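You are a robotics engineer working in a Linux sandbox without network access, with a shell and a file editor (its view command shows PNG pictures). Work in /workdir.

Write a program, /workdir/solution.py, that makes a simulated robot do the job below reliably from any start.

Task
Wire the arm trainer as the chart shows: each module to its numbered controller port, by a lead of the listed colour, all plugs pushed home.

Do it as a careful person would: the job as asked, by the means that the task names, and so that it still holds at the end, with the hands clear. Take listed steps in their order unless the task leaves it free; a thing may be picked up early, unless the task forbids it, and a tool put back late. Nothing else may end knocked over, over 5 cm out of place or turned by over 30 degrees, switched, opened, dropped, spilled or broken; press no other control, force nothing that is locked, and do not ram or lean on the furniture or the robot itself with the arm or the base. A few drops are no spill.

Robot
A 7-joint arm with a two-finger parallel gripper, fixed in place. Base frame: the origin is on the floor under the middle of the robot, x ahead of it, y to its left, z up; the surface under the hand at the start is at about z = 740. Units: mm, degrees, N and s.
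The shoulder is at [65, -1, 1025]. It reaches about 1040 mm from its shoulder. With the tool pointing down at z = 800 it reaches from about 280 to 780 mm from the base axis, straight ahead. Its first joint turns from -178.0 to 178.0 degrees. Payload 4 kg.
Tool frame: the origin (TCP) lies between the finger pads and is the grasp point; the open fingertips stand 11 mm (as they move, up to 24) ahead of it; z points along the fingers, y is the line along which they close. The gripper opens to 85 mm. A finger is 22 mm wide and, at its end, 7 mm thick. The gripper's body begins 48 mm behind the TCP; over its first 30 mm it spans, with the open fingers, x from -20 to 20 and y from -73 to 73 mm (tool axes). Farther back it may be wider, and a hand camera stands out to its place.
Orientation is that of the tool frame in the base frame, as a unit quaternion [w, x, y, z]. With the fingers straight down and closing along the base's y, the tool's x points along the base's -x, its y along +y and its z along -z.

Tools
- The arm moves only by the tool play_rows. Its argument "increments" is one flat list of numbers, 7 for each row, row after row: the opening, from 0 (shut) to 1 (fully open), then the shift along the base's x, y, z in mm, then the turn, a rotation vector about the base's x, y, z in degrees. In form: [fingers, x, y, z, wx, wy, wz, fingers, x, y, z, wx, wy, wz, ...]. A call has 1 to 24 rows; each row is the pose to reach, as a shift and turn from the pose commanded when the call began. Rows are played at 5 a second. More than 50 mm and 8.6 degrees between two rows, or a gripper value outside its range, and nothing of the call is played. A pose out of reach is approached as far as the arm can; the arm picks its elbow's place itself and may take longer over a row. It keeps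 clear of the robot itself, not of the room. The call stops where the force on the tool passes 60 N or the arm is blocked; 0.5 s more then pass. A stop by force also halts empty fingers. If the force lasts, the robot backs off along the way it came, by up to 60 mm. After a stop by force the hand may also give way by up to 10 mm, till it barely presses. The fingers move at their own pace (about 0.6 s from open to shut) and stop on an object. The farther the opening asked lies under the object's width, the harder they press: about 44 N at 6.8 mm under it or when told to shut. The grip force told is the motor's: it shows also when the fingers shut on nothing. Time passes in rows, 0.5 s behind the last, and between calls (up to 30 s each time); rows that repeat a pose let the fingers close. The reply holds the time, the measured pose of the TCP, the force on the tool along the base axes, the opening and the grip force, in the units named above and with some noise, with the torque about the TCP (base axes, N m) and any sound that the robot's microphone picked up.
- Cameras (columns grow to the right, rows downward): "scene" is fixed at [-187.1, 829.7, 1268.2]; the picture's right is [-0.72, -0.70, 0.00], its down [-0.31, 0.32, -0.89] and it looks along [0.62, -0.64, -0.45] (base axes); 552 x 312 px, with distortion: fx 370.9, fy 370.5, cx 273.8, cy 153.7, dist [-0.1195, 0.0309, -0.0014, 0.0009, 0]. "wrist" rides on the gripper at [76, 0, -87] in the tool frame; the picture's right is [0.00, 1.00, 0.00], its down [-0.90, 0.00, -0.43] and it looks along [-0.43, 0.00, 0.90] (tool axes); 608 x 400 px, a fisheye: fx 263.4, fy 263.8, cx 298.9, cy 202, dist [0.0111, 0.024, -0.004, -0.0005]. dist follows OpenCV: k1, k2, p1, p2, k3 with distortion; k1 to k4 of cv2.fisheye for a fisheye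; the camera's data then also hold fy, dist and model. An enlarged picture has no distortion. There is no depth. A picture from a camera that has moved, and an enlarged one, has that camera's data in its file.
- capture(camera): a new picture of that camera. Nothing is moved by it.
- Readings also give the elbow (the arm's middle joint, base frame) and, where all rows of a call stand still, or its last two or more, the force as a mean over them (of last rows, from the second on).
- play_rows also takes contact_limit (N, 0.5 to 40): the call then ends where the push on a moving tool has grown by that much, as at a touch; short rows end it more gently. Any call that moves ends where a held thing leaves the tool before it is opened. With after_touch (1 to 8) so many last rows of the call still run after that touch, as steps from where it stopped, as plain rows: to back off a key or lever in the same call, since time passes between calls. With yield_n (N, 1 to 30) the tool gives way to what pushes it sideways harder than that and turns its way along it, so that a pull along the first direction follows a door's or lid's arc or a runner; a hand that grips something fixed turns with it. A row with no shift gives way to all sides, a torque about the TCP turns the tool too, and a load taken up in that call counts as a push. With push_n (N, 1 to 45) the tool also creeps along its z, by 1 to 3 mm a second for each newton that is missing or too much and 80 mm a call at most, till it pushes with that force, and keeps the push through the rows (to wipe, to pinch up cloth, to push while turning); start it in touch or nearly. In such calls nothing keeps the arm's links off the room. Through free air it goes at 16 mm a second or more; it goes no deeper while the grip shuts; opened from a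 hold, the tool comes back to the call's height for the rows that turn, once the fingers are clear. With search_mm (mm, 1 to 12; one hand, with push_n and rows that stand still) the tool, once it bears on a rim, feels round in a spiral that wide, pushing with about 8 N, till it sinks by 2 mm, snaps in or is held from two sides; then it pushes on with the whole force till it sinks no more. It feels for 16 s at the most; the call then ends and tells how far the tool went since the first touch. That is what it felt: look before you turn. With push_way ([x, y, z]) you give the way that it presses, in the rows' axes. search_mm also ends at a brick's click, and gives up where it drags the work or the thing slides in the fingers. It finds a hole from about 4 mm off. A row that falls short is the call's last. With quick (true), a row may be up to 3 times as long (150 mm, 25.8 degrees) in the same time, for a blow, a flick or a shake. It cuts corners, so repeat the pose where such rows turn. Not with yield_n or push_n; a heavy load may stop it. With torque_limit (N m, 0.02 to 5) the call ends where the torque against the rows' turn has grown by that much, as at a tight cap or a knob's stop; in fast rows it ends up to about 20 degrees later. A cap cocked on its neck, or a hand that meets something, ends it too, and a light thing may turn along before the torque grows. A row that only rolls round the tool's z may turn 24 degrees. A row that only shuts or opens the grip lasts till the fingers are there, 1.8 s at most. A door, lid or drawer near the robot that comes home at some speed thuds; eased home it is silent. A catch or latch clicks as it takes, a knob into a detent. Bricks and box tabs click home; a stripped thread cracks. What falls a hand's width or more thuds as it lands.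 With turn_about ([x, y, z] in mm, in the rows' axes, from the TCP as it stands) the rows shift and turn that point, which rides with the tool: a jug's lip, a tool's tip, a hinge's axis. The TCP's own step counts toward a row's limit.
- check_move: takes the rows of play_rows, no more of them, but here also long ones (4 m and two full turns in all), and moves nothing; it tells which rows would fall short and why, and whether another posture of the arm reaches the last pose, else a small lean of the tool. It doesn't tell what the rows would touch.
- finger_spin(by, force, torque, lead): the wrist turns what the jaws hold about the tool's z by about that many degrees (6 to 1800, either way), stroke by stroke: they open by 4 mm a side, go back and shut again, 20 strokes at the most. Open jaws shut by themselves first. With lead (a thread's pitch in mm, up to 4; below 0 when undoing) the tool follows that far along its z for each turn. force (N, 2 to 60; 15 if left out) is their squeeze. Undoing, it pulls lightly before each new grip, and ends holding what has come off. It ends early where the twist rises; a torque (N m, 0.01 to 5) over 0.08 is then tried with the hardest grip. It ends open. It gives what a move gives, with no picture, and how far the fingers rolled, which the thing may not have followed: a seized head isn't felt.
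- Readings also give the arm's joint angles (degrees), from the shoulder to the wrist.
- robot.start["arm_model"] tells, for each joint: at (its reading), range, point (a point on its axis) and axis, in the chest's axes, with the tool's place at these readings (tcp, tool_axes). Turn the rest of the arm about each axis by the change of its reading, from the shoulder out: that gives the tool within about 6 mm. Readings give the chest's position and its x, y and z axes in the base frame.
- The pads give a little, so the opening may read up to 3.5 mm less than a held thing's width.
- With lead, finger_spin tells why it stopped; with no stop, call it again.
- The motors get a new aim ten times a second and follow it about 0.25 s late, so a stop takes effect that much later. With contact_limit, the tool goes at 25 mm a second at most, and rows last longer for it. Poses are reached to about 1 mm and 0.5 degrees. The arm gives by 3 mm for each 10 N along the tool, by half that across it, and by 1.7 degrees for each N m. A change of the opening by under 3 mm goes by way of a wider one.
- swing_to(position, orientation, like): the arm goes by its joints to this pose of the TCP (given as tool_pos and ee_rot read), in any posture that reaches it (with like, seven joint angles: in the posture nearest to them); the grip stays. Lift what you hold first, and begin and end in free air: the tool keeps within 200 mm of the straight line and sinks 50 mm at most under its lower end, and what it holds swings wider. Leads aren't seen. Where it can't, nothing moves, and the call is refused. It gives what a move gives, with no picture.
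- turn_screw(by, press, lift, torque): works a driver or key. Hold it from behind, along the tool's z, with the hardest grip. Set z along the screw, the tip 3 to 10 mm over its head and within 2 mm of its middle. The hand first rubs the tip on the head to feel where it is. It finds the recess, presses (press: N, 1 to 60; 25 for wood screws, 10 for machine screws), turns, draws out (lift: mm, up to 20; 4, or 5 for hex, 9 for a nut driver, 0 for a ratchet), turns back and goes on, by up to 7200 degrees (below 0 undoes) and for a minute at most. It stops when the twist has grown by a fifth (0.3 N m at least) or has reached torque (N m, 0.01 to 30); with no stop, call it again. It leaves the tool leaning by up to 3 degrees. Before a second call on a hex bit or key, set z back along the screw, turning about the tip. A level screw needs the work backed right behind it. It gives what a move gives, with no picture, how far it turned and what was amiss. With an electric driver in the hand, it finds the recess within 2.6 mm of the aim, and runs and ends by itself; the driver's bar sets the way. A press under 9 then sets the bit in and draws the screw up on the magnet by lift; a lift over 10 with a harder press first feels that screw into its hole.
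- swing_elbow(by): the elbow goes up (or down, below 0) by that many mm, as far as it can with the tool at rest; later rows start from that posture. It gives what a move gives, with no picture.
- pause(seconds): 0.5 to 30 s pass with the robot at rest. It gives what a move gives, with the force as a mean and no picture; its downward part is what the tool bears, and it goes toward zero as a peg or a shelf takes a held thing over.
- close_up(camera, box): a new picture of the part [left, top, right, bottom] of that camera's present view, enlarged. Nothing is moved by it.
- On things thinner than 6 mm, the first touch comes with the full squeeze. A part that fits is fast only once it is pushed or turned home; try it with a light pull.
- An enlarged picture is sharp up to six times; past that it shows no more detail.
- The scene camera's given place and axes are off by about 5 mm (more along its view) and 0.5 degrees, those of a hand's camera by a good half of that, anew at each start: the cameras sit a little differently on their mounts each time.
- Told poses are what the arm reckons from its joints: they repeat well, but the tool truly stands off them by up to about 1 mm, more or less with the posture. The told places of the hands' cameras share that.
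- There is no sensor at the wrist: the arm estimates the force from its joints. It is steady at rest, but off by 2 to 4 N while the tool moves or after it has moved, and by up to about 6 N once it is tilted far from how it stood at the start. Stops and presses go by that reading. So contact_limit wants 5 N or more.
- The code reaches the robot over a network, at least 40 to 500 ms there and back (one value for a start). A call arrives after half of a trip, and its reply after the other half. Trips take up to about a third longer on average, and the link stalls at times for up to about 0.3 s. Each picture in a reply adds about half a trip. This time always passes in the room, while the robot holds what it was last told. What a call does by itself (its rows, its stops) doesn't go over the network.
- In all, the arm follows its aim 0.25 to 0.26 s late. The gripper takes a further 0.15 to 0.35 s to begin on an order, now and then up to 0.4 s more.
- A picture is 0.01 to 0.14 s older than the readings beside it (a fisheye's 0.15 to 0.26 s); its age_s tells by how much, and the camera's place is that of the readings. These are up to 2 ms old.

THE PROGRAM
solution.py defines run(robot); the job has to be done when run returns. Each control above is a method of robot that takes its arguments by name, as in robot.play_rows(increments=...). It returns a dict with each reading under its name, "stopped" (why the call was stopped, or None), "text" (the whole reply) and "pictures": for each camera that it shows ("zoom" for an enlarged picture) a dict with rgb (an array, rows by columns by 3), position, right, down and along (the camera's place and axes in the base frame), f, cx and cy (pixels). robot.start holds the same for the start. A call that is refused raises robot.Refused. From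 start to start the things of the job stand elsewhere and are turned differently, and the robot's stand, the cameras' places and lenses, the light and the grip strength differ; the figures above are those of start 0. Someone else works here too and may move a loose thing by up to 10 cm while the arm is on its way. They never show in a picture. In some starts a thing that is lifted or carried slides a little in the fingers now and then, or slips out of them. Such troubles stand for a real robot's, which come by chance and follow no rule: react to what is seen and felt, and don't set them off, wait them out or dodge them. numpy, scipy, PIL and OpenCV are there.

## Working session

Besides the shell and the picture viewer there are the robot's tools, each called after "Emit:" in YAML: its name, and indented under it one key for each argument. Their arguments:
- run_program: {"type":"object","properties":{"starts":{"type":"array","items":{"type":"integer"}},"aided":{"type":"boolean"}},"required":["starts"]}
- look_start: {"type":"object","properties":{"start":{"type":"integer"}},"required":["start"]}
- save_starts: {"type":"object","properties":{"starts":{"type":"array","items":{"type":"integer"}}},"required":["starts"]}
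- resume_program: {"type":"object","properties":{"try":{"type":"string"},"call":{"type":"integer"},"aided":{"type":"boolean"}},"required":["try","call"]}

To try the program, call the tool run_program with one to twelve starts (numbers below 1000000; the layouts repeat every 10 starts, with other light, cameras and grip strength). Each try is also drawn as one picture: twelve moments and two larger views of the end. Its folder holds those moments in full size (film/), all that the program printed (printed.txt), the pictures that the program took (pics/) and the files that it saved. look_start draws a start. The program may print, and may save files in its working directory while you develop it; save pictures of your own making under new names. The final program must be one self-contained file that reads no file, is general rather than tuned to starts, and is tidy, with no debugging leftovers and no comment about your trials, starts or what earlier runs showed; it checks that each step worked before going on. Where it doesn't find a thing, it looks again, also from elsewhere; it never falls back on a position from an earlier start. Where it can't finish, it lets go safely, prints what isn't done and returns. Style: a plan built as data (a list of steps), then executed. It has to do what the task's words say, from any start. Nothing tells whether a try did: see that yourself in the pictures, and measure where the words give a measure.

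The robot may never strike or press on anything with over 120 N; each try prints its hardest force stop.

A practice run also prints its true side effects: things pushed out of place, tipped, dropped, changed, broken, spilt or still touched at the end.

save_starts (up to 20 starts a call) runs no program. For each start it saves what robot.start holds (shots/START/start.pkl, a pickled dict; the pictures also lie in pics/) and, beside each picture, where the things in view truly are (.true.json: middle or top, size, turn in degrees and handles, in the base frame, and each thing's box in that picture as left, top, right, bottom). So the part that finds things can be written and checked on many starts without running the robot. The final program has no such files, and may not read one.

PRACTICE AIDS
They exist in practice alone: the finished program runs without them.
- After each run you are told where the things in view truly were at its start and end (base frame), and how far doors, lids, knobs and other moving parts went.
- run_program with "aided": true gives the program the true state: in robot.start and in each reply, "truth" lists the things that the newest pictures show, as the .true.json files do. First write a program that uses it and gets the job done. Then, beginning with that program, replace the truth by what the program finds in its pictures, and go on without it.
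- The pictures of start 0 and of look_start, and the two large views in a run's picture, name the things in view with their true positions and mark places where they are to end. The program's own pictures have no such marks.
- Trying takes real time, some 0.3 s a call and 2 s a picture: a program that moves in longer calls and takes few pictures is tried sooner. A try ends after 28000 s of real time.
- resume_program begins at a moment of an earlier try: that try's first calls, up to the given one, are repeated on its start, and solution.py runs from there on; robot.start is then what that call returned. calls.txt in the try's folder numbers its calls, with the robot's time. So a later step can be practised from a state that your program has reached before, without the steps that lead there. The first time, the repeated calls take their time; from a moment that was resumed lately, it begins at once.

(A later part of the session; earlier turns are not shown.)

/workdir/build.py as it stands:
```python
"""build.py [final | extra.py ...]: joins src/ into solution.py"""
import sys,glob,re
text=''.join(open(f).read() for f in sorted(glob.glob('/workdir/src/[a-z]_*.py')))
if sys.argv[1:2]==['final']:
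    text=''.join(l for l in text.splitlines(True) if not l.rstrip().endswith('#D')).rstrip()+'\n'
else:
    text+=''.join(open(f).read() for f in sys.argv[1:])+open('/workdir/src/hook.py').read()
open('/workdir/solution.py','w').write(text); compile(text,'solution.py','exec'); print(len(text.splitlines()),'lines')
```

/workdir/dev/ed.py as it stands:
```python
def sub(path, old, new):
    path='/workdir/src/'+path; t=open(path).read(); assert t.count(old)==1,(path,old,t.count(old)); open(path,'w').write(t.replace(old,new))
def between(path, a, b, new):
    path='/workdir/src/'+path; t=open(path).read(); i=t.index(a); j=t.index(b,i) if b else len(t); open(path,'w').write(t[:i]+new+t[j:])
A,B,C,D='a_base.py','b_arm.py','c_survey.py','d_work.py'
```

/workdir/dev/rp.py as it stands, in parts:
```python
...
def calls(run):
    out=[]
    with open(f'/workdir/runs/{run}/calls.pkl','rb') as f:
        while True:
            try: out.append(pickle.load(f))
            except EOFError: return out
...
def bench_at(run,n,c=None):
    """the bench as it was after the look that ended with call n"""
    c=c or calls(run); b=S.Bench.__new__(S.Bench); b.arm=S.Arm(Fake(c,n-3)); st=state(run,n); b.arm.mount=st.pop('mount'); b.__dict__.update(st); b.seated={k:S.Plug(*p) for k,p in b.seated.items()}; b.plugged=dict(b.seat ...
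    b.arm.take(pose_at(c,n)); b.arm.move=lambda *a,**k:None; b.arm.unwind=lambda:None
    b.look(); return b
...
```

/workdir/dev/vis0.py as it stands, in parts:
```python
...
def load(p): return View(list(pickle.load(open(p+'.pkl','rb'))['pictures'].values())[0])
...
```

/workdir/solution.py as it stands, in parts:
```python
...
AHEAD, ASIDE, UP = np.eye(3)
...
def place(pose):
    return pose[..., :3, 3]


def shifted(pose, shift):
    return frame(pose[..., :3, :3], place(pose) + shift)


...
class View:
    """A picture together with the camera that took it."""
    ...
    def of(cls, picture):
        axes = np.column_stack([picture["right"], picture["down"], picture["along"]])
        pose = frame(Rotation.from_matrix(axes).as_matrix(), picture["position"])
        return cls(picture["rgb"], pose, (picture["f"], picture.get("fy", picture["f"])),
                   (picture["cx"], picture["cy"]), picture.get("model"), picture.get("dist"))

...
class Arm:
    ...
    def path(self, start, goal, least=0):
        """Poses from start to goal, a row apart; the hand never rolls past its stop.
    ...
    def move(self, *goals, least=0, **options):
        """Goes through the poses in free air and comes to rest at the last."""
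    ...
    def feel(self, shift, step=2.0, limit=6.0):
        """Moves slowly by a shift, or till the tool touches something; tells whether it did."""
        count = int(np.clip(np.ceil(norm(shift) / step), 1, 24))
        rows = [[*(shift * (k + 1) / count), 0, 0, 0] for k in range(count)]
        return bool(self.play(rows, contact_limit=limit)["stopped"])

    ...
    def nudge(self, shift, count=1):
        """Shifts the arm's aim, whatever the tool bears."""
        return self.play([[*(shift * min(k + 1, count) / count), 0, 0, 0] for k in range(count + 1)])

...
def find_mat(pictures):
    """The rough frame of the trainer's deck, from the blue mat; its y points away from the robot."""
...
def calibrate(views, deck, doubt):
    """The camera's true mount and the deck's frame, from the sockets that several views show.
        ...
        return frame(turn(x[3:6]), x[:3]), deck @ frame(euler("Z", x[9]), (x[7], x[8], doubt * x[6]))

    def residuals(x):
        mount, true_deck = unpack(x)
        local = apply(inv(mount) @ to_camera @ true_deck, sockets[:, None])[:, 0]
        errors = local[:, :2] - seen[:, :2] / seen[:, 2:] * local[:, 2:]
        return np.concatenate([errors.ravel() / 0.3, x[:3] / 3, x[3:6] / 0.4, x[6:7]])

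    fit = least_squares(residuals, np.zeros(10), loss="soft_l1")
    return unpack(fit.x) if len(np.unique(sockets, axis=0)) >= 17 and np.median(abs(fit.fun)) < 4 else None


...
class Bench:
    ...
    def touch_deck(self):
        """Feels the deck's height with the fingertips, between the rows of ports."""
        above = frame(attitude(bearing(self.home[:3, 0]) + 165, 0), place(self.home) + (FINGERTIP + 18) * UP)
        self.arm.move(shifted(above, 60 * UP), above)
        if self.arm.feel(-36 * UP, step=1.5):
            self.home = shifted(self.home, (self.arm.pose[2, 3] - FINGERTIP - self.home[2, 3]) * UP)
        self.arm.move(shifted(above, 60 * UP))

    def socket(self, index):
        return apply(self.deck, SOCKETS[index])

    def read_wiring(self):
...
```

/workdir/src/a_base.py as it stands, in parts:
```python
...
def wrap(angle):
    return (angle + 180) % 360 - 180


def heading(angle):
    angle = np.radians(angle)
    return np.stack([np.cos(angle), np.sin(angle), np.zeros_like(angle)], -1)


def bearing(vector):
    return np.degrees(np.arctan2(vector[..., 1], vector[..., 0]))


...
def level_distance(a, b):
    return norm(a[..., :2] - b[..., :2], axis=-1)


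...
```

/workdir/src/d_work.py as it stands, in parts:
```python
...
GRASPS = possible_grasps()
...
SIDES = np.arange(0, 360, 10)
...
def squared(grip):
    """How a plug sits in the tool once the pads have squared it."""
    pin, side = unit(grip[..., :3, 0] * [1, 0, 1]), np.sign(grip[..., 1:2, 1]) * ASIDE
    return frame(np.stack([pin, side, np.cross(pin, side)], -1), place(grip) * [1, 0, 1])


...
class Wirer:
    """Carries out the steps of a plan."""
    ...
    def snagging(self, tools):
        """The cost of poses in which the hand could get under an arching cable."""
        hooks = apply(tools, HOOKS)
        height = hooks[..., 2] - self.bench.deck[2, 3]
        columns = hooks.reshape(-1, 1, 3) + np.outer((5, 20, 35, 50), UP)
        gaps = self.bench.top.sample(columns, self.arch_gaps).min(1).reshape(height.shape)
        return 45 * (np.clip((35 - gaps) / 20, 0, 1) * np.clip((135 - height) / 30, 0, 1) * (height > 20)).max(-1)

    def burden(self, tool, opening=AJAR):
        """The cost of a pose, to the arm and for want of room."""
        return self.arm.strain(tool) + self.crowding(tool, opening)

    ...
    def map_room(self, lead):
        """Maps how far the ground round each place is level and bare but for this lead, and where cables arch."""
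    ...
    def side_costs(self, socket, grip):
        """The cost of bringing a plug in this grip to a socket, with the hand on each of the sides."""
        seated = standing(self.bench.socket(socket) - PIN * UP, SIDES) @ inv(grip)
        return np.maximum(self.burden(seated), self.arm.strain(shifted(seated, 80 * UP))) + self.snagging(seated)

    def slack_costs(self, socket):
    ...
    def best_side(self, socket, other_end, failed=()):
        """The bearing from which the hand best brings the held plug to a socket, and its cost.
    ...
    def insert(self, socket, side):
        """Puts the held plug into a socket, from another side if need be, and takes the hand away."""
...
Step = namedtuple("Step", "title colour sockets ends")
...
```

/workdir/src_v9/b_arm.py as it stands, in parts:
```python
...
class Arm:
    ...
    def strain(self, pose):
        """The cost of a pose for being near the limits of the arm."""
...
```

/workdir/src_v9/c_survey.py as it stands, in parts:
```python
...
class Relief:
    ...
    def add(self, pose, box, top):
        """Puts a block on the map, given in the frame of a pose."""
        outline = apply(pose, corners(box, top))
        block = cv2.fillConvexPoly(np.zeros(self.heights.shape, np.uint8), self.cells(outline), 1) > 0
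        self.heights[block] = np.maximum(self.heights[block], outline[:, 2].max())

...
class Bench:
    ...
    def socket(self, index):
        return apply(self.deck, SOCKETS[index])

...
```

```bash
cd /workdir && cat > dev/e12.py <<'E'
from ed import *
sub(C,'''    fit = least_squares(residuals, np.zeros(10), loss="soft_l1")
''','''    bounds = np.array([10, 10, 10, 2, 2, 2, 1, 40, 40, 10])        # a camera set back mimics a lower deck
    fit = least_squares(residuals, np.zeros(10), bounds=(-bounds, bounds), loss="soft_l1")
''')
sub(C,'''        self.arm.move(shifted(above, 60 * UP), above)
        if self.arm.feel(-36 * UP, step=1.5):
''','''        self.arm.move(shifted(above, 60 * UP))
        if self.arm.feel(-60 * UP, step=4):
            self.arm.nudge(12 * UP)
        if self.arm.feel(-36 * UP, step=1.5):
''')
E
cd dev && python e12.py && cd .. && cp solution.py dev/old_sol.py && python build.py final && cat > dev/cal83.py <<'E'
import sys,json,glob,numpy as np
sys.dont_write_bytecode=True
sys.path[:0]=['/workdir','/workdir/dev']; import solution as S, old_sol as O
from PIL import Image
def pic(f):
    j=json.load(open(f[:-3]+'json')); j['rgb']=np.array(Image.open(f).convert('RGB')); return j
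np.set_printoptions(precision=1,suppress=True)
s=sys.argv[1]
d=f'/workdir/runs/033_start{s}/pics/'
home=S.find_mat([pic(d+'000_scene.png'),pic(d+'000_wrist.png')])
views=[S.View.of(pic(f)) for f in sorted(glob.glob(d+'*_zoom.png'))[:4]]
out=[s]
for M in (O,S):
    r=M.calibrate(views,home,20); out+=[r and (S.place(r[0]),S.place(r[1]))]
    if r:
        r=M.calibrate(views,S.shifted(r[1],(777-r[1][2,3])*S.UP),0); out+=['fix',r and (S.place(r[0]),S.Rotation.from_matrix(r[0][:3,:3]).as_rotvec(degrees=True))]
    out+=['\n    ']
print(*out)
E
for s in 80 81 82 83 84 85 86 87 88 89; do OMP_NUM_THREADS=1 timeout 40 python dev/cal83.py $s 2>&1 | sed 's/array//g' & done; wait
```

```text
1781 lines
88 (([1.8, 0.6, 1.2]), ([542.7, 195.8, 774.2])) fix (([ 1.7,  0.6, -1.6]), ([0.2, 0. , 0.1])) 
     (([1.8, 0.6, 1.2]), ([542.7, 195.8, 774.2])) fix (([ 1.7,  0.6, -1.6]), ([0.2, 0. , 0.1])) 
    
85 (([ 6.1, -2.6,  0.4]), ([539.6, 189.9, 782.3])) fix (([ 6.1, -2.7,  5.6]), ([-0. ,  0.1, -0.3])) 
     (([ 6.1, -2.6,  0.4]), ([539.6, 189.9, 782.3])) fix (([ 6.1, -2.7,  5.6]), ([-0. ,  0.1, -0.3])) 
    
87 (([-0.5,  0.2, -0.2]), ([613.8, 190.5, 780.2])) fix (([-0.5,  0.2,  3. ]), ([-0.1, -0.1,  0.3])) 
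     (([-0.5,  0.2, -0.2]), ([613.8, 190.5, 780.2])) fix (([-0.5,  0.2,  3. ]), ([-0.1, -0.1,  0.3])) 
    
89 (([-0.7, -1.7,  0. ]), ([535.7, 261.9, 786.5])) fix (([-0.7, -1.8,  9.5]), ([-0. , -0.2,  0. ])) 
     (([-0.7, -1.7,  0. ]), ([535.7, 261.9, 786.5])) fix (([-0.7, -1.8,  9.5]), ([-0. , -0.2,  0. ])) 
    
82 (([-0.2,  0.8,  0.3]), ([587.1, 224.2, 771.7])) fix (([-0.2,  0.9, -5. ]), ([-0. , -0.2,  0.1])) 
     (([-0.2,  0.8,  0.3]), ([587.1, 224.2, 771.7])) fix (([-0.2,  0.9, -5. ]), ([-0. , -0.2,  0.1])) 
    
83 (([-1.6,  0.8, 43. ]), ([599.9, 191. , 737.9])) fix (([-1.7,  1.4,  3.9]), ([ 0.1, -0.4, -0.3])) 
     (([-1.7,  1.3, 10. ]), ([599.8, 191.1, 770.9])) fix (([-1.7,  1.4,  3.9]), ([ 0.1, -0.4, -0.3])) 
    
86 (([-1.3, -1.8,  0.3]), ([616. , 178.2, 779.2])) fix (([-1.3, -1.8,  2.4]), ([-0.1,  0.3, -0.4])) 
     (([-1.3, -1.8,  0.3]), ([616. , 178.2, 779.2])) fix (([-1.3, -1.8,  2.4]), ([-0.1,  0.3, -0.4])) 
    
80 (([-2.4,  0.4, -6.5]), ([534.8, 265.5, 780. ])) fix (([-2.5,  0.3, -3.5]), ([-0.5,  0.2, -0. ])) 
     (([-2.4,  0.4, -6.5]), ([534.8, 265.5, 780. ])) fix (([-2.5,  0.3, -3.5]), ([-0.5,  0.2, -0. ])) 
    
84 (([2.7, 3.7, 4. ]), ([584.9, 165.6, 775.2])) fix (([2.7, 3.8, 2.3]), ([ 0.1, -0.1, -0.1])) 
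     (([2.7, 3.7, 4. ]), ([584.9, 165.6, 775.2])) fix (([2.7, 3.8, 2.3]), ([ 0.1, -0.1, -0.1])) 
    
81 (([-0.3,  1.2,  1.1]), ([541. , 258.3, 776.3])) fix (([-0.3,  1.2,  0.4]), ([ 0.2,  0. , -0.2])) 
     (([-0.3,  1.2,  1.1]), ([541. , 258.3, 776.3])) fix (([-0.3,  1.2,  0.4]), ([ 0.2,  0. , -0.2])) 
    
```

```bash
cd /workdir && sed -i 's/if self.arm.feel(-60 \* UP, step=4):/if self.arm.feel(-60 * UP, step=4, limit=12):/' src/c_survey.py && python build.py final && cat > dev/p4.py <<'E'
import json,glob,numpy as np
from PIL import Image,ImageDraw
rows=[]
for s,p in ((80,(578,252,780)),(87,(657,179,780))):
    ims=[]
    for f in sorted(glob.glob(f'/workdir/runs/033_start{s}/pics/*_zoom.json'))[-60:]:
        j=json.load(open(f)); d=np.array(p)-j['position']; z=d@j['along']
        u=j['cx']+j['f']*(d@j['right'])/z; v=j['cy']+j['f']*(d@j['down'])/z
        im=Image.open(f[:-4]+'png')
        if np.linalg.norm(d)<230 and z>0 and 0<u<im.width and 0<v<im.height:
            im=im.convert('RGB'); ImageDraw.Draw(im).ellipse([u-5,v-5,u+5,v+5],outline='magenta'); im.thumbnail((380,380)); ImageDraw.Draw(im).text((3,3),f'{s} '+f.split('/')[-1][:4],fill='cyan'); ims.append(im)
    print(s,len(ims)); rows.append(ims[-5:])
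sh=Image.new('RGB',(1900,760))
for r,ims in enumerate(rows):
    for k,im in enumerate(ims): sh.paste(im,(380*k,380*r))
sh.save('/workdir/v/p4.png')
E
python dev/p4.py
```

```text
1781 lines
80 18
87 7
```

View /workdir/v/p4.png

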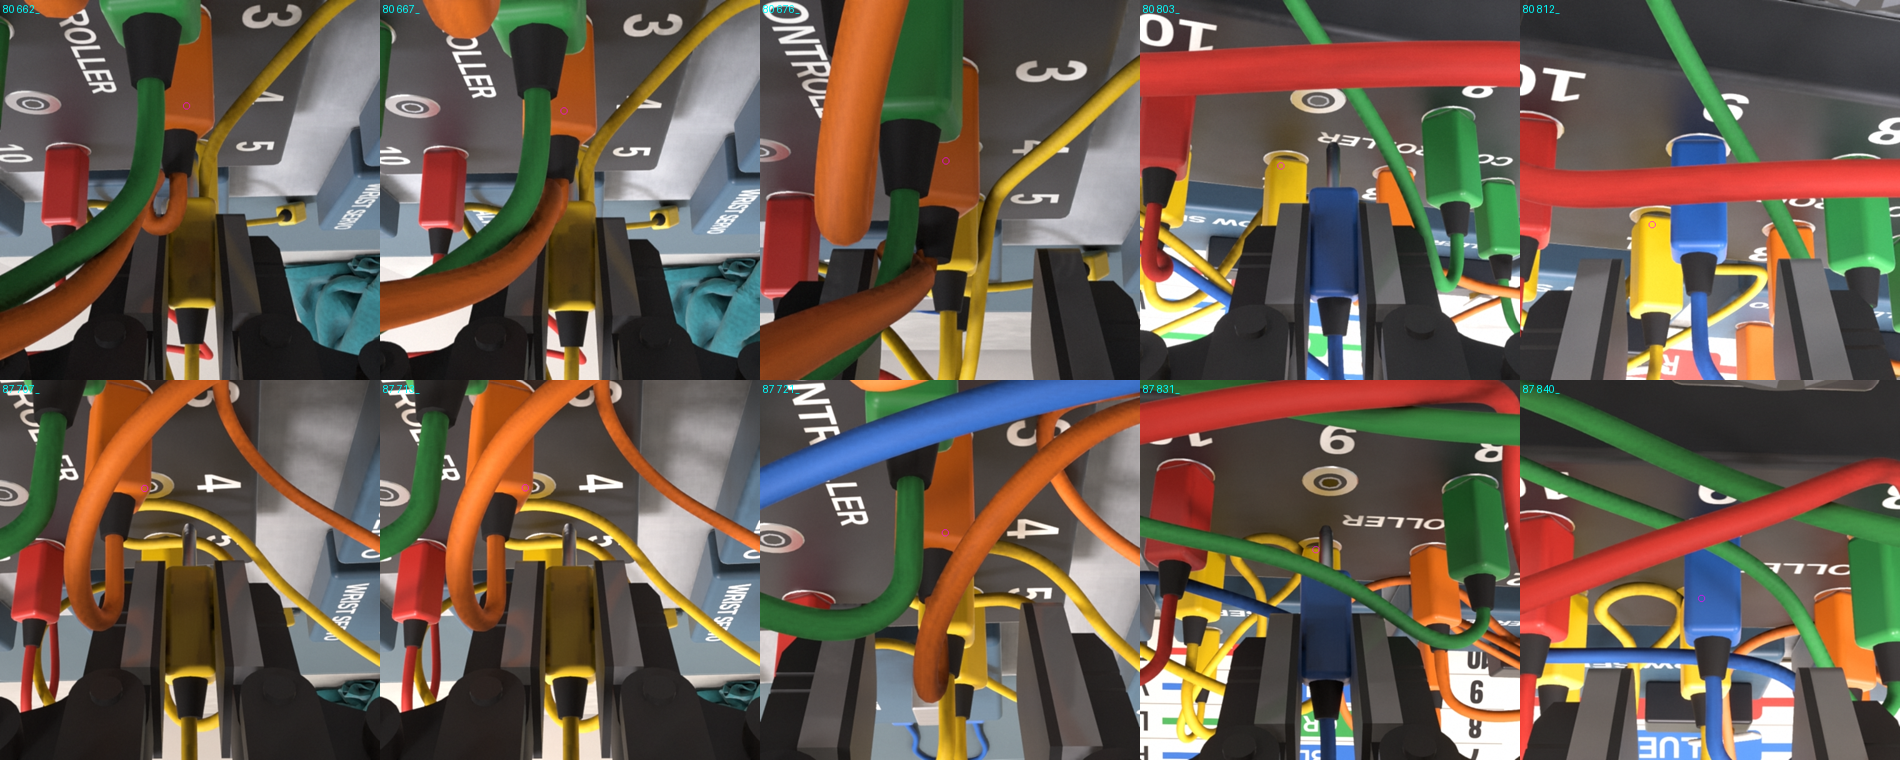

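```bash
cd /workdir && cat > dev/e13.py <<'E'
from ed import *
sub(D,'''        return np.maximum(self.burden(seated), self.arm.strain(shifted(seated, 80 * UP))) + self.snagging(seated)
''','''        return (np.maximum(self.burden(seated), self.arm.strain(shifted(seated, 80 * UP)))
                + self.snagging(seated) + self.hiding_costs(socket))

    def hiding_costs(self, socket):
        """The cost of each side for having a seated plug in front of the camera, which has to see this one go home."""
        sight = self.bench.socket(socket) + 40 * heading(SIDES)
        return sum(30 * (level_distance(sight, self.bench.socket(other)) < 16) for other in self.bench.seated)
''')
E
cd dev && python e13.py && cd .. && python build.py && cat > dev/hid.py <<'E'
import sys; sys.path.insert(0,'/workdir/dev')
from rp import *
import re
run=sys.argv[1]
c=calls(run); ns=sorted(int(f[5:9]) for f in os.listdir(f'/workdir/runs/{run}') if f.startswith('state'))
pairs=[(4,12),(0,14),(1,13),(2,18),(3,10),(5,11),(9,15),(8,16),(7,17),(6,19)]
seen=set(); out=[]
for l in open(f'/workdir/runs/{run}/log.txt'):
    m=re.match(r'\[(\d+)\].*insert (\d+) .* side (\S+) cost (\S+)',l)
    if not m or int(m[2]) in seen or int(m[2]) not in (2,3,5,6,7,8,9): continue
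    n,s=int(m[1]),int(m[2]); seen.add(s)
    b=bench_at(run,max(k for k in ns if k<=n),c)
    p=[p for p in pairs if s in p][0]; a=p[1]
    step=S.Step('x','yellow',p,(tuple(S.place(b.deck)),)*2)
    w=S.Wirer(b.arm,b,[step]); w.anchor=a if a in b.seated else None; w.map_room([])
    rel=S.wrap(S.SIDES-S.bearing(b.deck[:3,0])); h=w.hiding_costs(s)+0*rel; k=abs(S.wrap(rel-float(m[3]))).argmin()
    if h[k]:
        w.grip=S.squared(inv(S.GRASPS.tool[5])); new=w.best_side(s,b.socket(a)); w.hiding_costs=lambda s:0; old=w.best_side(s,b.socket(a))
        out.append(f'{s}: ran {m[3]} old {rel[old[0]//10]:.0f}/{old[1]:.0f} new {rel[new[0]//10]:.0f}/{new[1]:.0f} anch {w.anchor}')
    elif s==7: out.append(f'7 free {m[3]}/{m[4]}')
print(run,' | '.join(out))
E
cd dev; for s in 70 71 72 74 75 76 78 79; do OMP_NUM_THREADS=1 timeout 50 python hid.py 025_start$s 2>&1 | tail -2 & done; wait; cd ..; python build.py final
```

```text
1886 lines
1787 lines
```

```bash
cd /workdir && python build.py >/dev/null; nproc; cat dev/rp.py | head -30; grep -h "insert 7 " runs/02[45]_*/log.txt | sed 's/.*side/side/' | cut -c1-40 | tr '\n' ';'; cd dev; sed -i 's/not in (2,3,5,6,7,8,9)/not in (7,)/' hid.py; for s in 76 70; do OMP_NUM_THREADS=1 timeout 30 python hid.py 025_start$s 2>&1 | tail -2 & done; wait; cd ..; python build.py final
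```

```text
2
"""offline helpers: S = the built solution, calls(run) = recorded calls"""
import sys,os,pickle,numpy as np,cv2
os.makedirs('/tmp/rp',exist_ok=True); os.chdir('/tmp/rp'); sys.path.insert(0,'/workdir')
import solution as S
from numpy.linalg import inv,norm
np.set_printoptions(precision=2,suppress=True,linewidth=200)
def calls(run):
    out=[]
    with open(f'/workdir/runs/{run}/calls.pkl','rb') as f:
        while True:
            try: out.append(pickle.load(f))
            except EOFError: return out
def state(run,n=None):
    fs=sorted(f for f in os.listdir(f'/workdir/runs/{run}') if f.startswith('state') and (n is None or int(f[5:9])<=n))
    return pickle.load(open(f'/workdir/runs/{run}/{fs[-1]}','rb'))
def view(c,n,mount=np.eye(4)):
    v=S.View.of(list(c[n][2]['pictures'].values())[0]); v.pose=v.pose@mount; return v
class Fake:
    class Refused(Exception): pass
    def __init__(s,c,at=0): s.c=c; s.start=c[0][2]; s.i=at
    def __getattr__(s,name):
        def f(**k):
            s.i+=1
            while s.c[s.i][0]!=name: s.i+=1
            return s.c[s.i][2]
        return f
def pose_at(c,n):
    while not(isinstance(c[n][2],dict) and 'tool_pos' in c[n][2]): n-=1
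    return c[n][2]
def bench_at(run,n,c=None):
side -177.15 cost 54.62 snag [45.0];side 174.83 cost 53.01 snag [45.0];side -85.17 cost 57.44 snag [45.0];side 154.83 cost 59.98 snag [45.0];side 175.03 cost 50.78 snag [45.0];side -177.07 cost 49.83 snag [45.0];side -175.57 cost 43.45 snag [37.06];side -25.11 cost 5.61 snag [0.0];side -25.25 cost 11.28 snag [0.0];side -175.42 cost 49.62 snag [45.0];side -85.42 cost 58.78 snag [45.0];side 174.41 cost 46.65 snag [41.65];side 173.28 cost 44.24 snag [32.8];side -176.18 cost 49.40 snag [45.0];side 156.04 cost 51.85 snag [45.0];side 176.04 cost 63.54 snag [45.0];side -175.38 cost 51.49 snag [45.0];side -27.36 cost 7.45 snag [0.0];side -25.15 cost 6.97 snag [0.0];side -175.34 cost 59.52 snag [45.0];side -15.54 cost 14.90 snag [0.0];side 174.46 cost 49.40 snag [45.0];side 143.26 cost 11.09 snag [5.74];side -176.13 cost 52.20 snag [45.0];025_start76 7: ran -15.54 old -86/51 new -86/51 anch 17
025_start70 7 free 156.04/51.85
1787 lines
```

```bash
cd /workdir/runs && for b in $(ls | cut -c1-3 | sort -u | sed -n '8,25p'); do n=$(ls -d ${b}_* | wc -l); d=$(ls -d ${b}_* | head -1); [ -f $d/log.txt ] && echo "$b n=$n $(grep -o 'real [0-9]*' $d/log.txt | tail -1) sim $(tail -1 $d/calls.txt | cut -d' ' -f1,2)"; done; cd ..; grep -c dbg solution.py; cp -r src src_v10
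```

```text
009 n=2 real 97 sim 38 70.9
010 n=2 real 642 sim 195 361.8
011 n=2 real 296 sim 68 154.0
012 n=8 real 5503 sim 1830 2434.8
013 n=8 real 2531 sim 532 979.0
014 n=2 real 1024 sim 298 476.9
015 n=1 real 1070 sim 264 582.3
016 n=2 real 230 sim 67 107.8
017 n=1 real 44 sim 256 589.5
018 n=10 real 2899 sim 604 1403.5
019 n=2 real 663 sim 164 242.8
020 n=10 real 3709 sim 643 1612.0
021 n=5 real 404 sim 95 186.2
022 n=6 real 601 sim 117 306.9
023 n=2 real 527 sim 126 240.3
024 n=10 real 5057 sim 889 2308.5
025 n=10 real 4130 sim 701 1522.0
0
```

Emit:
run_program:
  starts: [90,92,93,94,96,97]

```text
start 90: the program ran to its end; ended at 1558 s after 744 calls; force stops 0; side effects: none; picture: runs/034_start90/film.png
truly, at the start (base frame, mm): orange lead middle [334.0, 578.0, 753.0]; orange plug middle [386.0, 497.0, 756.0], turned -40.0 degrees; orange plug middle [413.0, 523.0, 756.0], turned -50.0 degrees; orange lead middle [894.0, 101.0, 753.0]; orange plug middle [815.0, 155.0, 756.0], turned -43.0 degrees; orange plug middle [842.0, 182.0, 756.0], turned -48.0 degrees; yellow lead middle [178.0, 428.0, 753.0]; yellow plug middle [230.0, 347.0, 756.0], turned -40.0 degrees; yellow plug middle [257.0, 373.0, 756.0], turned -50.0 degrees; yellow lead middle [738.0, -49.0, 753.0]; yellow plug middle [660.0, 5.0, 756.0], turned -43.0 degrees; yellow plug middle [687.0, 32.0, 756.0], turned -48.0 degrees; blue lead middle [386.0, 628.0, 753.0]; blue plug middle [437.0, 547.0, 756.0], turned -39.0 degrees; blue plug middle [465.0, 573.0, 756.0], turned -48.0 degrees; blue lead middle [790.0, 1.0, 753.0]
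truly, at the end (base frame, mm): orange lead middle [537.0, 382.0, 808.0]; orange plug middle [500.0, 334.0, 790.0], turned -40.0 degrees; orange plug middle [608.0, 368.0, 790.0], turned 124.0 degrees; orange lead middle [503.0, 360.0, 809.0]; orange plug middle [552.0, 279.0, 791.0], turned -102.0 degrees; orange plug middle [532.0, 447.0, 790.0], turned -48.0 degrees; yellow lead middle [620.0, 282.0, 809.0]; yellow plug middle [605.0, 225.0, 790.0], turned -168.0 degrees; yellow plug middle [685.0, 289.0, 790.0], turned 126.0 degrees; yellow lead middle [658.0, 207.0, 807.0]; yellow plug middle [761.0, 210.0, 790.0], turned -53.0 degrees; yellow plug middle [579.0, 252.0, 790.0], turned -70.0 degrees; blue lead middle [432.0, 296.0, 819.0]; blue plug middle [449.0, 368.0, 790.0], turned -36.0 degrees; blue plug middle [496.0, 278.0, 790.0], turned -23.0 degrees; blue lead middle [613.0, 179.0, 814.0]

start 92: the program ran to its end; ended at 1916 s after 859 calls; force stops 0; side effects: none; picture: runs/034_start92/film.png
truly, at the start (base frame, mm): orange lead middle [367.0, 526.0, 753.0]; orange plug middle [424.0, 448.0, 756.0], turned -37.0 degrees; orange plug middle [449.0, 476.0, 756.0], turned -46.0 degrees; orange lead middle [954.0, 82.0, 753.0]; orange plug middle [872.0, 132.0, 756.0], turned -39.0 degrees; orange plug middle [898.0, 160.0, 756.0], turned -45.0 degrees; yellow lead middle [221.0, 368.0, 753.0]; yellow plug middle [277.0, 290.0, 756.0], turned -37.0 degrees; yellow plug middle [303.0, 318.0, 756.0], turned -46.0 degrees; yellow lead middle [807.0, -76.0, 753.0]; yellow plug middle [726.0, -27.0, 756.0], turned -39.0 degrees; yellow plug middle [751.0, 1.0, 756.0], turned -45.0 degrees; blue lead middle [416.0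, 579.0, 753.0]; blue plug middle [473.0, 501.0, 756.0], turned -36.0 degrees; blue plug middle [498.0, 529.0, 756.0], turned -45.0 degrees; blue lead middle [856.0, -24.0, 753.0]
truly, at the end (base frame, mm): orange lead middle [581.0, 343.0, 807.0]; orange plug middle [547.0, 292.0, 790.0], turned -62.0 degrees; orange plug middle [654.0, 332.0, 790.0], turned 122.0 degrees; orange lead middle [584.0, 316.0, 808.0]; orange plug middle [603.0, 240.0, 791.0], turned -152.0 degrees; orange plug middle [573.0, 407.0, 790.0], turned 137.0 degrees; yellow lead middle [668.0, 235.0, 809.0]; yellow plug middle [659.0, 189.0, 790.0], turned -170.0 degrees; yellow plug middle [735.0, 257.0, 790.0], turned 128.0 degrees; yellow lead middle [739.0, 227.0, 833.0]; yellow plug middle [816.0, 183.0, 790.0], turned -18.0 degrees; yellow plug middle [631.0, 214.0, 790.0], turned -79.0 degrees; blue lead middle [523.0, 325.0, 832.0]; blue plug middle [495.0, 322.0, 790.0], turned -41.0 degrees; blue plug middle [547.0, 235.0, 790.0], turned -121.0 degrees; blue lead middle [683.0, 178.0, 824.0]
Setback at row 3 of the chart (orange lead): the fingers landed on something.
Setback at row 3 of the chart (orange lead): the fingers landed on something.
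Setback at row 3 of the chart (orange lead): the orange plug isn't where it was.
Setback at row 3 of the chart (orange lead): the fingers landed on something.

start 93: the program ran to its end; ended at 1600 s after 707 calls; force stops 0; side effects: none; picture: runs/034_start93/film.png
truly, at the start (base frame, mm): orange lead middle [389.0, 501.0, 753.0]; orange plug middle [443.0, 421.0, 756.0], turned -39.0 degrees; orange plug middle [470.0, 448.0, 756.0], turned -48.0 degrees; orange lead middle [961.0, 37.0, 753.0]; orange plug middle [881.0, 90.0, 756.0], turned -41.0 degrees; orange plug middle [908.0, 117.0, 756.0], turned -46.0 degrees; yellow lead middle [237.0, 347.0, 753.0]; yellow plug middle [291.0, 267.0, 756.0], turned -39.0 degrees; yellow plug middle [318.0, 294.0, 756.0], turned -48.0 degrees; yellow lead middle [809.0, -116.0, 753.0]; yellow plug middle [729.0, -64.0, 756.0], turned -41.0 degrees; yellow plug middle [756.0, -37.0, 756.0], turned -46.0 degrees; blue lead middle [440.0, 552.0, 753.0]; blue plug middle [494.0, 472.0, 756.0], turned -37.0 degrees; blue plug middle [520.0, 499.0, 756.0], turned -46.0 degrees; blue lead middle [860.0, -65.0, 753.0]
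truly, at the end (base frame, mm): orange lead middle [635.0, 254.0, 812.0]; orange plug middle [669.0, 298.0, 790.0], turned 129.0 degrees; orange plug middle [561.0, 261.0, 790.0], turned -62.0 degrees; orange lead middle [615.0, 286.0, 811.0]; orange plug middle [615.0, 207.0, 790.0], turned -160.0 degrees; orange plug middle [591.0, 375.0, 790.0], turned -49.0 degrees; yellow lead middle [677.0, 199.0, 812.0]; yellow plug middle [669.0, 154.0, 790.0], turned -169.0 degrees; yellow plug middle [747.0, 220.0, 790.0], turned 129.0 degrees; yellow lead middle [743.0, 182.0, 830.0]; yellow plug middle [826.0, 143.0, 790.0], turned -51.0 degrees; yellow plug middle [642.0, 181.0, 790.0], turned 40.0 degrees; blue lead middle [565.0, 291.0, 831.0]; blue plug middle [510.0, 293.0, 790.0], turned -121.0 degrees; blue plug middle [559.0, 204.0, 790.0], turned -121.0 degrees; blue lead middle [691.0, 145.0, 820.0]

start 94: the program ran to its end; ended at 1887 s after 719 calls; force stops 0; side effects: none; picture: runs/034_start94/film.png
truly, at the start (base frame, mm): orange lead middle [376.0, 476.0, 753.0]; orange plug middle [430.0, 396.0, 756.0], turned -39.0 degrees; orange plug middle [457.0, 423.0, 756.0], turned -48.0 degrees; orange lead middle [946.0, 10.0, 753.0]; orange plug middle [866.0, 63.0, 756.0], turned -41.0 degrees; orange plug middle [893.0, 90.0, 756.0], turned -47.0 degrees; yellow lead middle [224.0, 323.0, 753.0]; yellow plug middle [278.0, 243.0, 756.0], turned -39.0 degrees; yellow plug middle [304.0, 270.0, 756.0], turned -48.0 degrees; yellow lead middle [794.0, -143.0, 753.0]; yellow plug middle [714.0, -90.0, 756.0], turned -41.0 degrees; yellow plug middle [741.0, -63.0, 756.0], turned -47.0 degrees; blue lead middle [427.0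, 527.0, 753.0]; blue plug middle [481.0, 447.0, 756.0], turned -38.0 degrees; blue plug middle [508.0, 474.0, 756.0], turned -47.0 degrees; blue lead middle [845.0, -92.0, 753.0]
truly, at the end (base frame, mm): orange lead middle [622.0, 225.0, 810.0]; orange plug middle [656.0, 271.0, 790.0], turned 120.0 degrees; orange plug middle [548.0, 235.0, 790.0], turned -63.0 degrees; orange lead middle [606.0, 260.0, 808.0]; orange plug middle [601.0, 181.0, 790.0], turned -158.0 degrees; orange plug middle [578.0, 349.0, 790.0], turned -49.0 degrees; yellow lead middle [665.0, 192.0, 817.0]; yellow plug middle [655.0, 128.0, 790.0], turned -135.0 degrees; yellow plug middle [734.0, 194.0, 790.0], turned 129.0 degrees; yellow lead middle [722.0, 132.0, 801.0]; yellow plug middle [628.0, 155.0, 790.0], turned -170.0 degrees; yellow plug middle [812.0, 116.0, 790.0], turned -51.0 degrees; blue lead middle [547.0, 264.0, 828.0]; blue plug middle [497.0, 267.0, 790.0], turned -121.0 degrees; blue plug middle [545.0, 178.0, 790.0], turned -23.0 degrees; blue lead middle [676.0, 118.0, 821.0]
Setback at row 7 of the chart (blue lead): the fingers didn't close on the plug alone.

start 96: the program ran to its end; ended at 1824 s after 702 calls; force stops 0; side effects: none; picture: runs/034_start96/film.png
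truly, at the start (base frame, mm): orange lead middle [404.0, 486.0, 753.0]; orange plug middle [458.0, 407.0, 756.0], turned -39.0 degrees; orange plug middle [485.0, 434.0, 756.0], turned -48.0 degrees; orange lead middle [977.0, 24.0, 753.0]; orange plug middle [897.0, 76.0, 756.0], turned -41.0 degrees; orange plug middle [923.0, 104.0, 756.0], turned -46.0 degrees; yellow lead middle [253.0, 333.0, 753.0]; yellow plug middle [307.0, 253.0, 756.0], turned -39.0 degrees; yellow plug middle [334.0, 280.0, 756.0], turned -48.0 degrees; yellow lead middle [826.0, -130.0, 753.0]; yellow plug middle [745.0, -78.0, 756.0], turned -41.0 degrees; yellow plug middle [772.0, -50.0, 756.0], turned -46.0 degrees; blue lead middle [455.0, 538.0, 753.0]; blue plug middle [509.0, 458.0, 756.0], turned -37.0 degrees; blue plug middle [536.0, 485.0, 756.0], turned -46.0 degrees; blue lead middle [876.0, -79.0, 753.0]
truly, at the end (base frame, mm): orange lead middle [643.0, 292.0, 809.0]; orange plug middle [685.0, 283.0, 790.0], turned -112.0 degrees; orange plug middle [577.0, 246.0, 790.0], turned -59.0 degrees; orange lead middle [620.0, 270.0, 805.0]; orange plug middle [631.0, 193.0, 790.0], turned -159.0 degrees; orange plug middle [606.0, 360.0, 790.0], turned 129.0 degrees; yellow lead middle [746.0, 188.0, 807.0]; yellow plug middle [685.0, 140.0, 790.0], turned 170.0 degrees; yellow plug middle [763.0, 206.0, 790.0], turned -129.0 degrees; yellow lead middle [748.0, 165.0, 810.0]; yellow plug middle [658.0, 166.0, 790.0], turned -69.0 degrees; yellow plug middle [841.0, 129.0, 790.0], turned -119.0 degrees; blue lead middle [554.0, 279.0, 840.0]; blue plug middle [526.0, 278.0, 790.0], turned -40.0 degrees; blue plug middle [574.0, 190.0, 790.0], turned -122.0 degrees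; blue lead middle [705.0, 115.0, 814.0]

start 97: the program ran to its end; ended at 1803 s after 776 calls; force stops 0; side effects: none; picture: runs/034_start97/film.png
truly, at the start (base frame, mm): orange lead middle [403.0, 499.0, 753.0]; orange plug middle [457.0, 419.0, 756.0], turned -38.0 degrees; orange plug middle [484.0, 446.0, 756.0], turned -48.0 degrees; orange lead middle [976.0, 37.0, 753.0]; orange plug middle [896.0, 90.0, 756.0], turned -41.0 degrees; orange plug middle [923.0, 117.0, 756.0], turned -46.0 degrees; yellow lead middle [252.0, 345.0, 753.0]; yellow plug middle [306.0, 265.0, 756.0], turned -38.0 degrees; yellow plug middle [333.0, 292.0, 756.0], turned -48.0 degrees; yellow lead middle [825.0, -117.0, 753.0]; blue lead middle [453.0, 550.0, 753.0]; blue plug middle [508.0, 471.0, 756.0], turned -37.0 degrees; blue plug middle [534.0, 498.0, 756.0], turned -46.0 degrees; blue lead middle [876.0, -65.0, 753.0]; blue plug middle [795.0, -13.0, 756.0], turned -40.0 degrees; blue plug middle [822.0, 14.0, 756.0], turned -45.0 degrees
truly, at the end (base frame, mm): orange lead middle [610.0, 310.0, 808.0]; orange plug middle [576.0, 259.0, 790.0], turned -60.0 degrees; orange plug middle [684.0, 297.0, 790.0], turned 124.0 degrees; orange lead middle [614.0, 287.0, 812.0]; orange plug middle [630.0, 206.0, 790.0], turned -70.0 degrees; orange plug middle [605.0, 374.0, 790.0], turned -51.0 degrees; yellow lead middle [694.0, 198.0, 812.0]; yellow plug middle [684.0, 153.0, 790.0], turned -172.0 degrees; yellow plug middle [762.0, 220.0, 790.0], turned 126.0 degrees; yellow lead middle [761.0, 171.0, 843.0]; yellow plug middle [657.0, 180.0, 790.0], turned 130.0 degrees; yellow plug middle [841.0, 143.0, 790.0], turned -40.0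 degrees; blue lead middle [555.0, 294.0, 833.0]; blue plug middle [525.0, 292.0, 790.0], turned -42.0 degrees; blue plug middle [573.0, 203.0, 790.0], turned -122.0 degrees; blue lead middle [702.0, 128.0, 823.0]
Setback at row 4 of the chart (yellow lead): the yellow plug isn't where it was.
```

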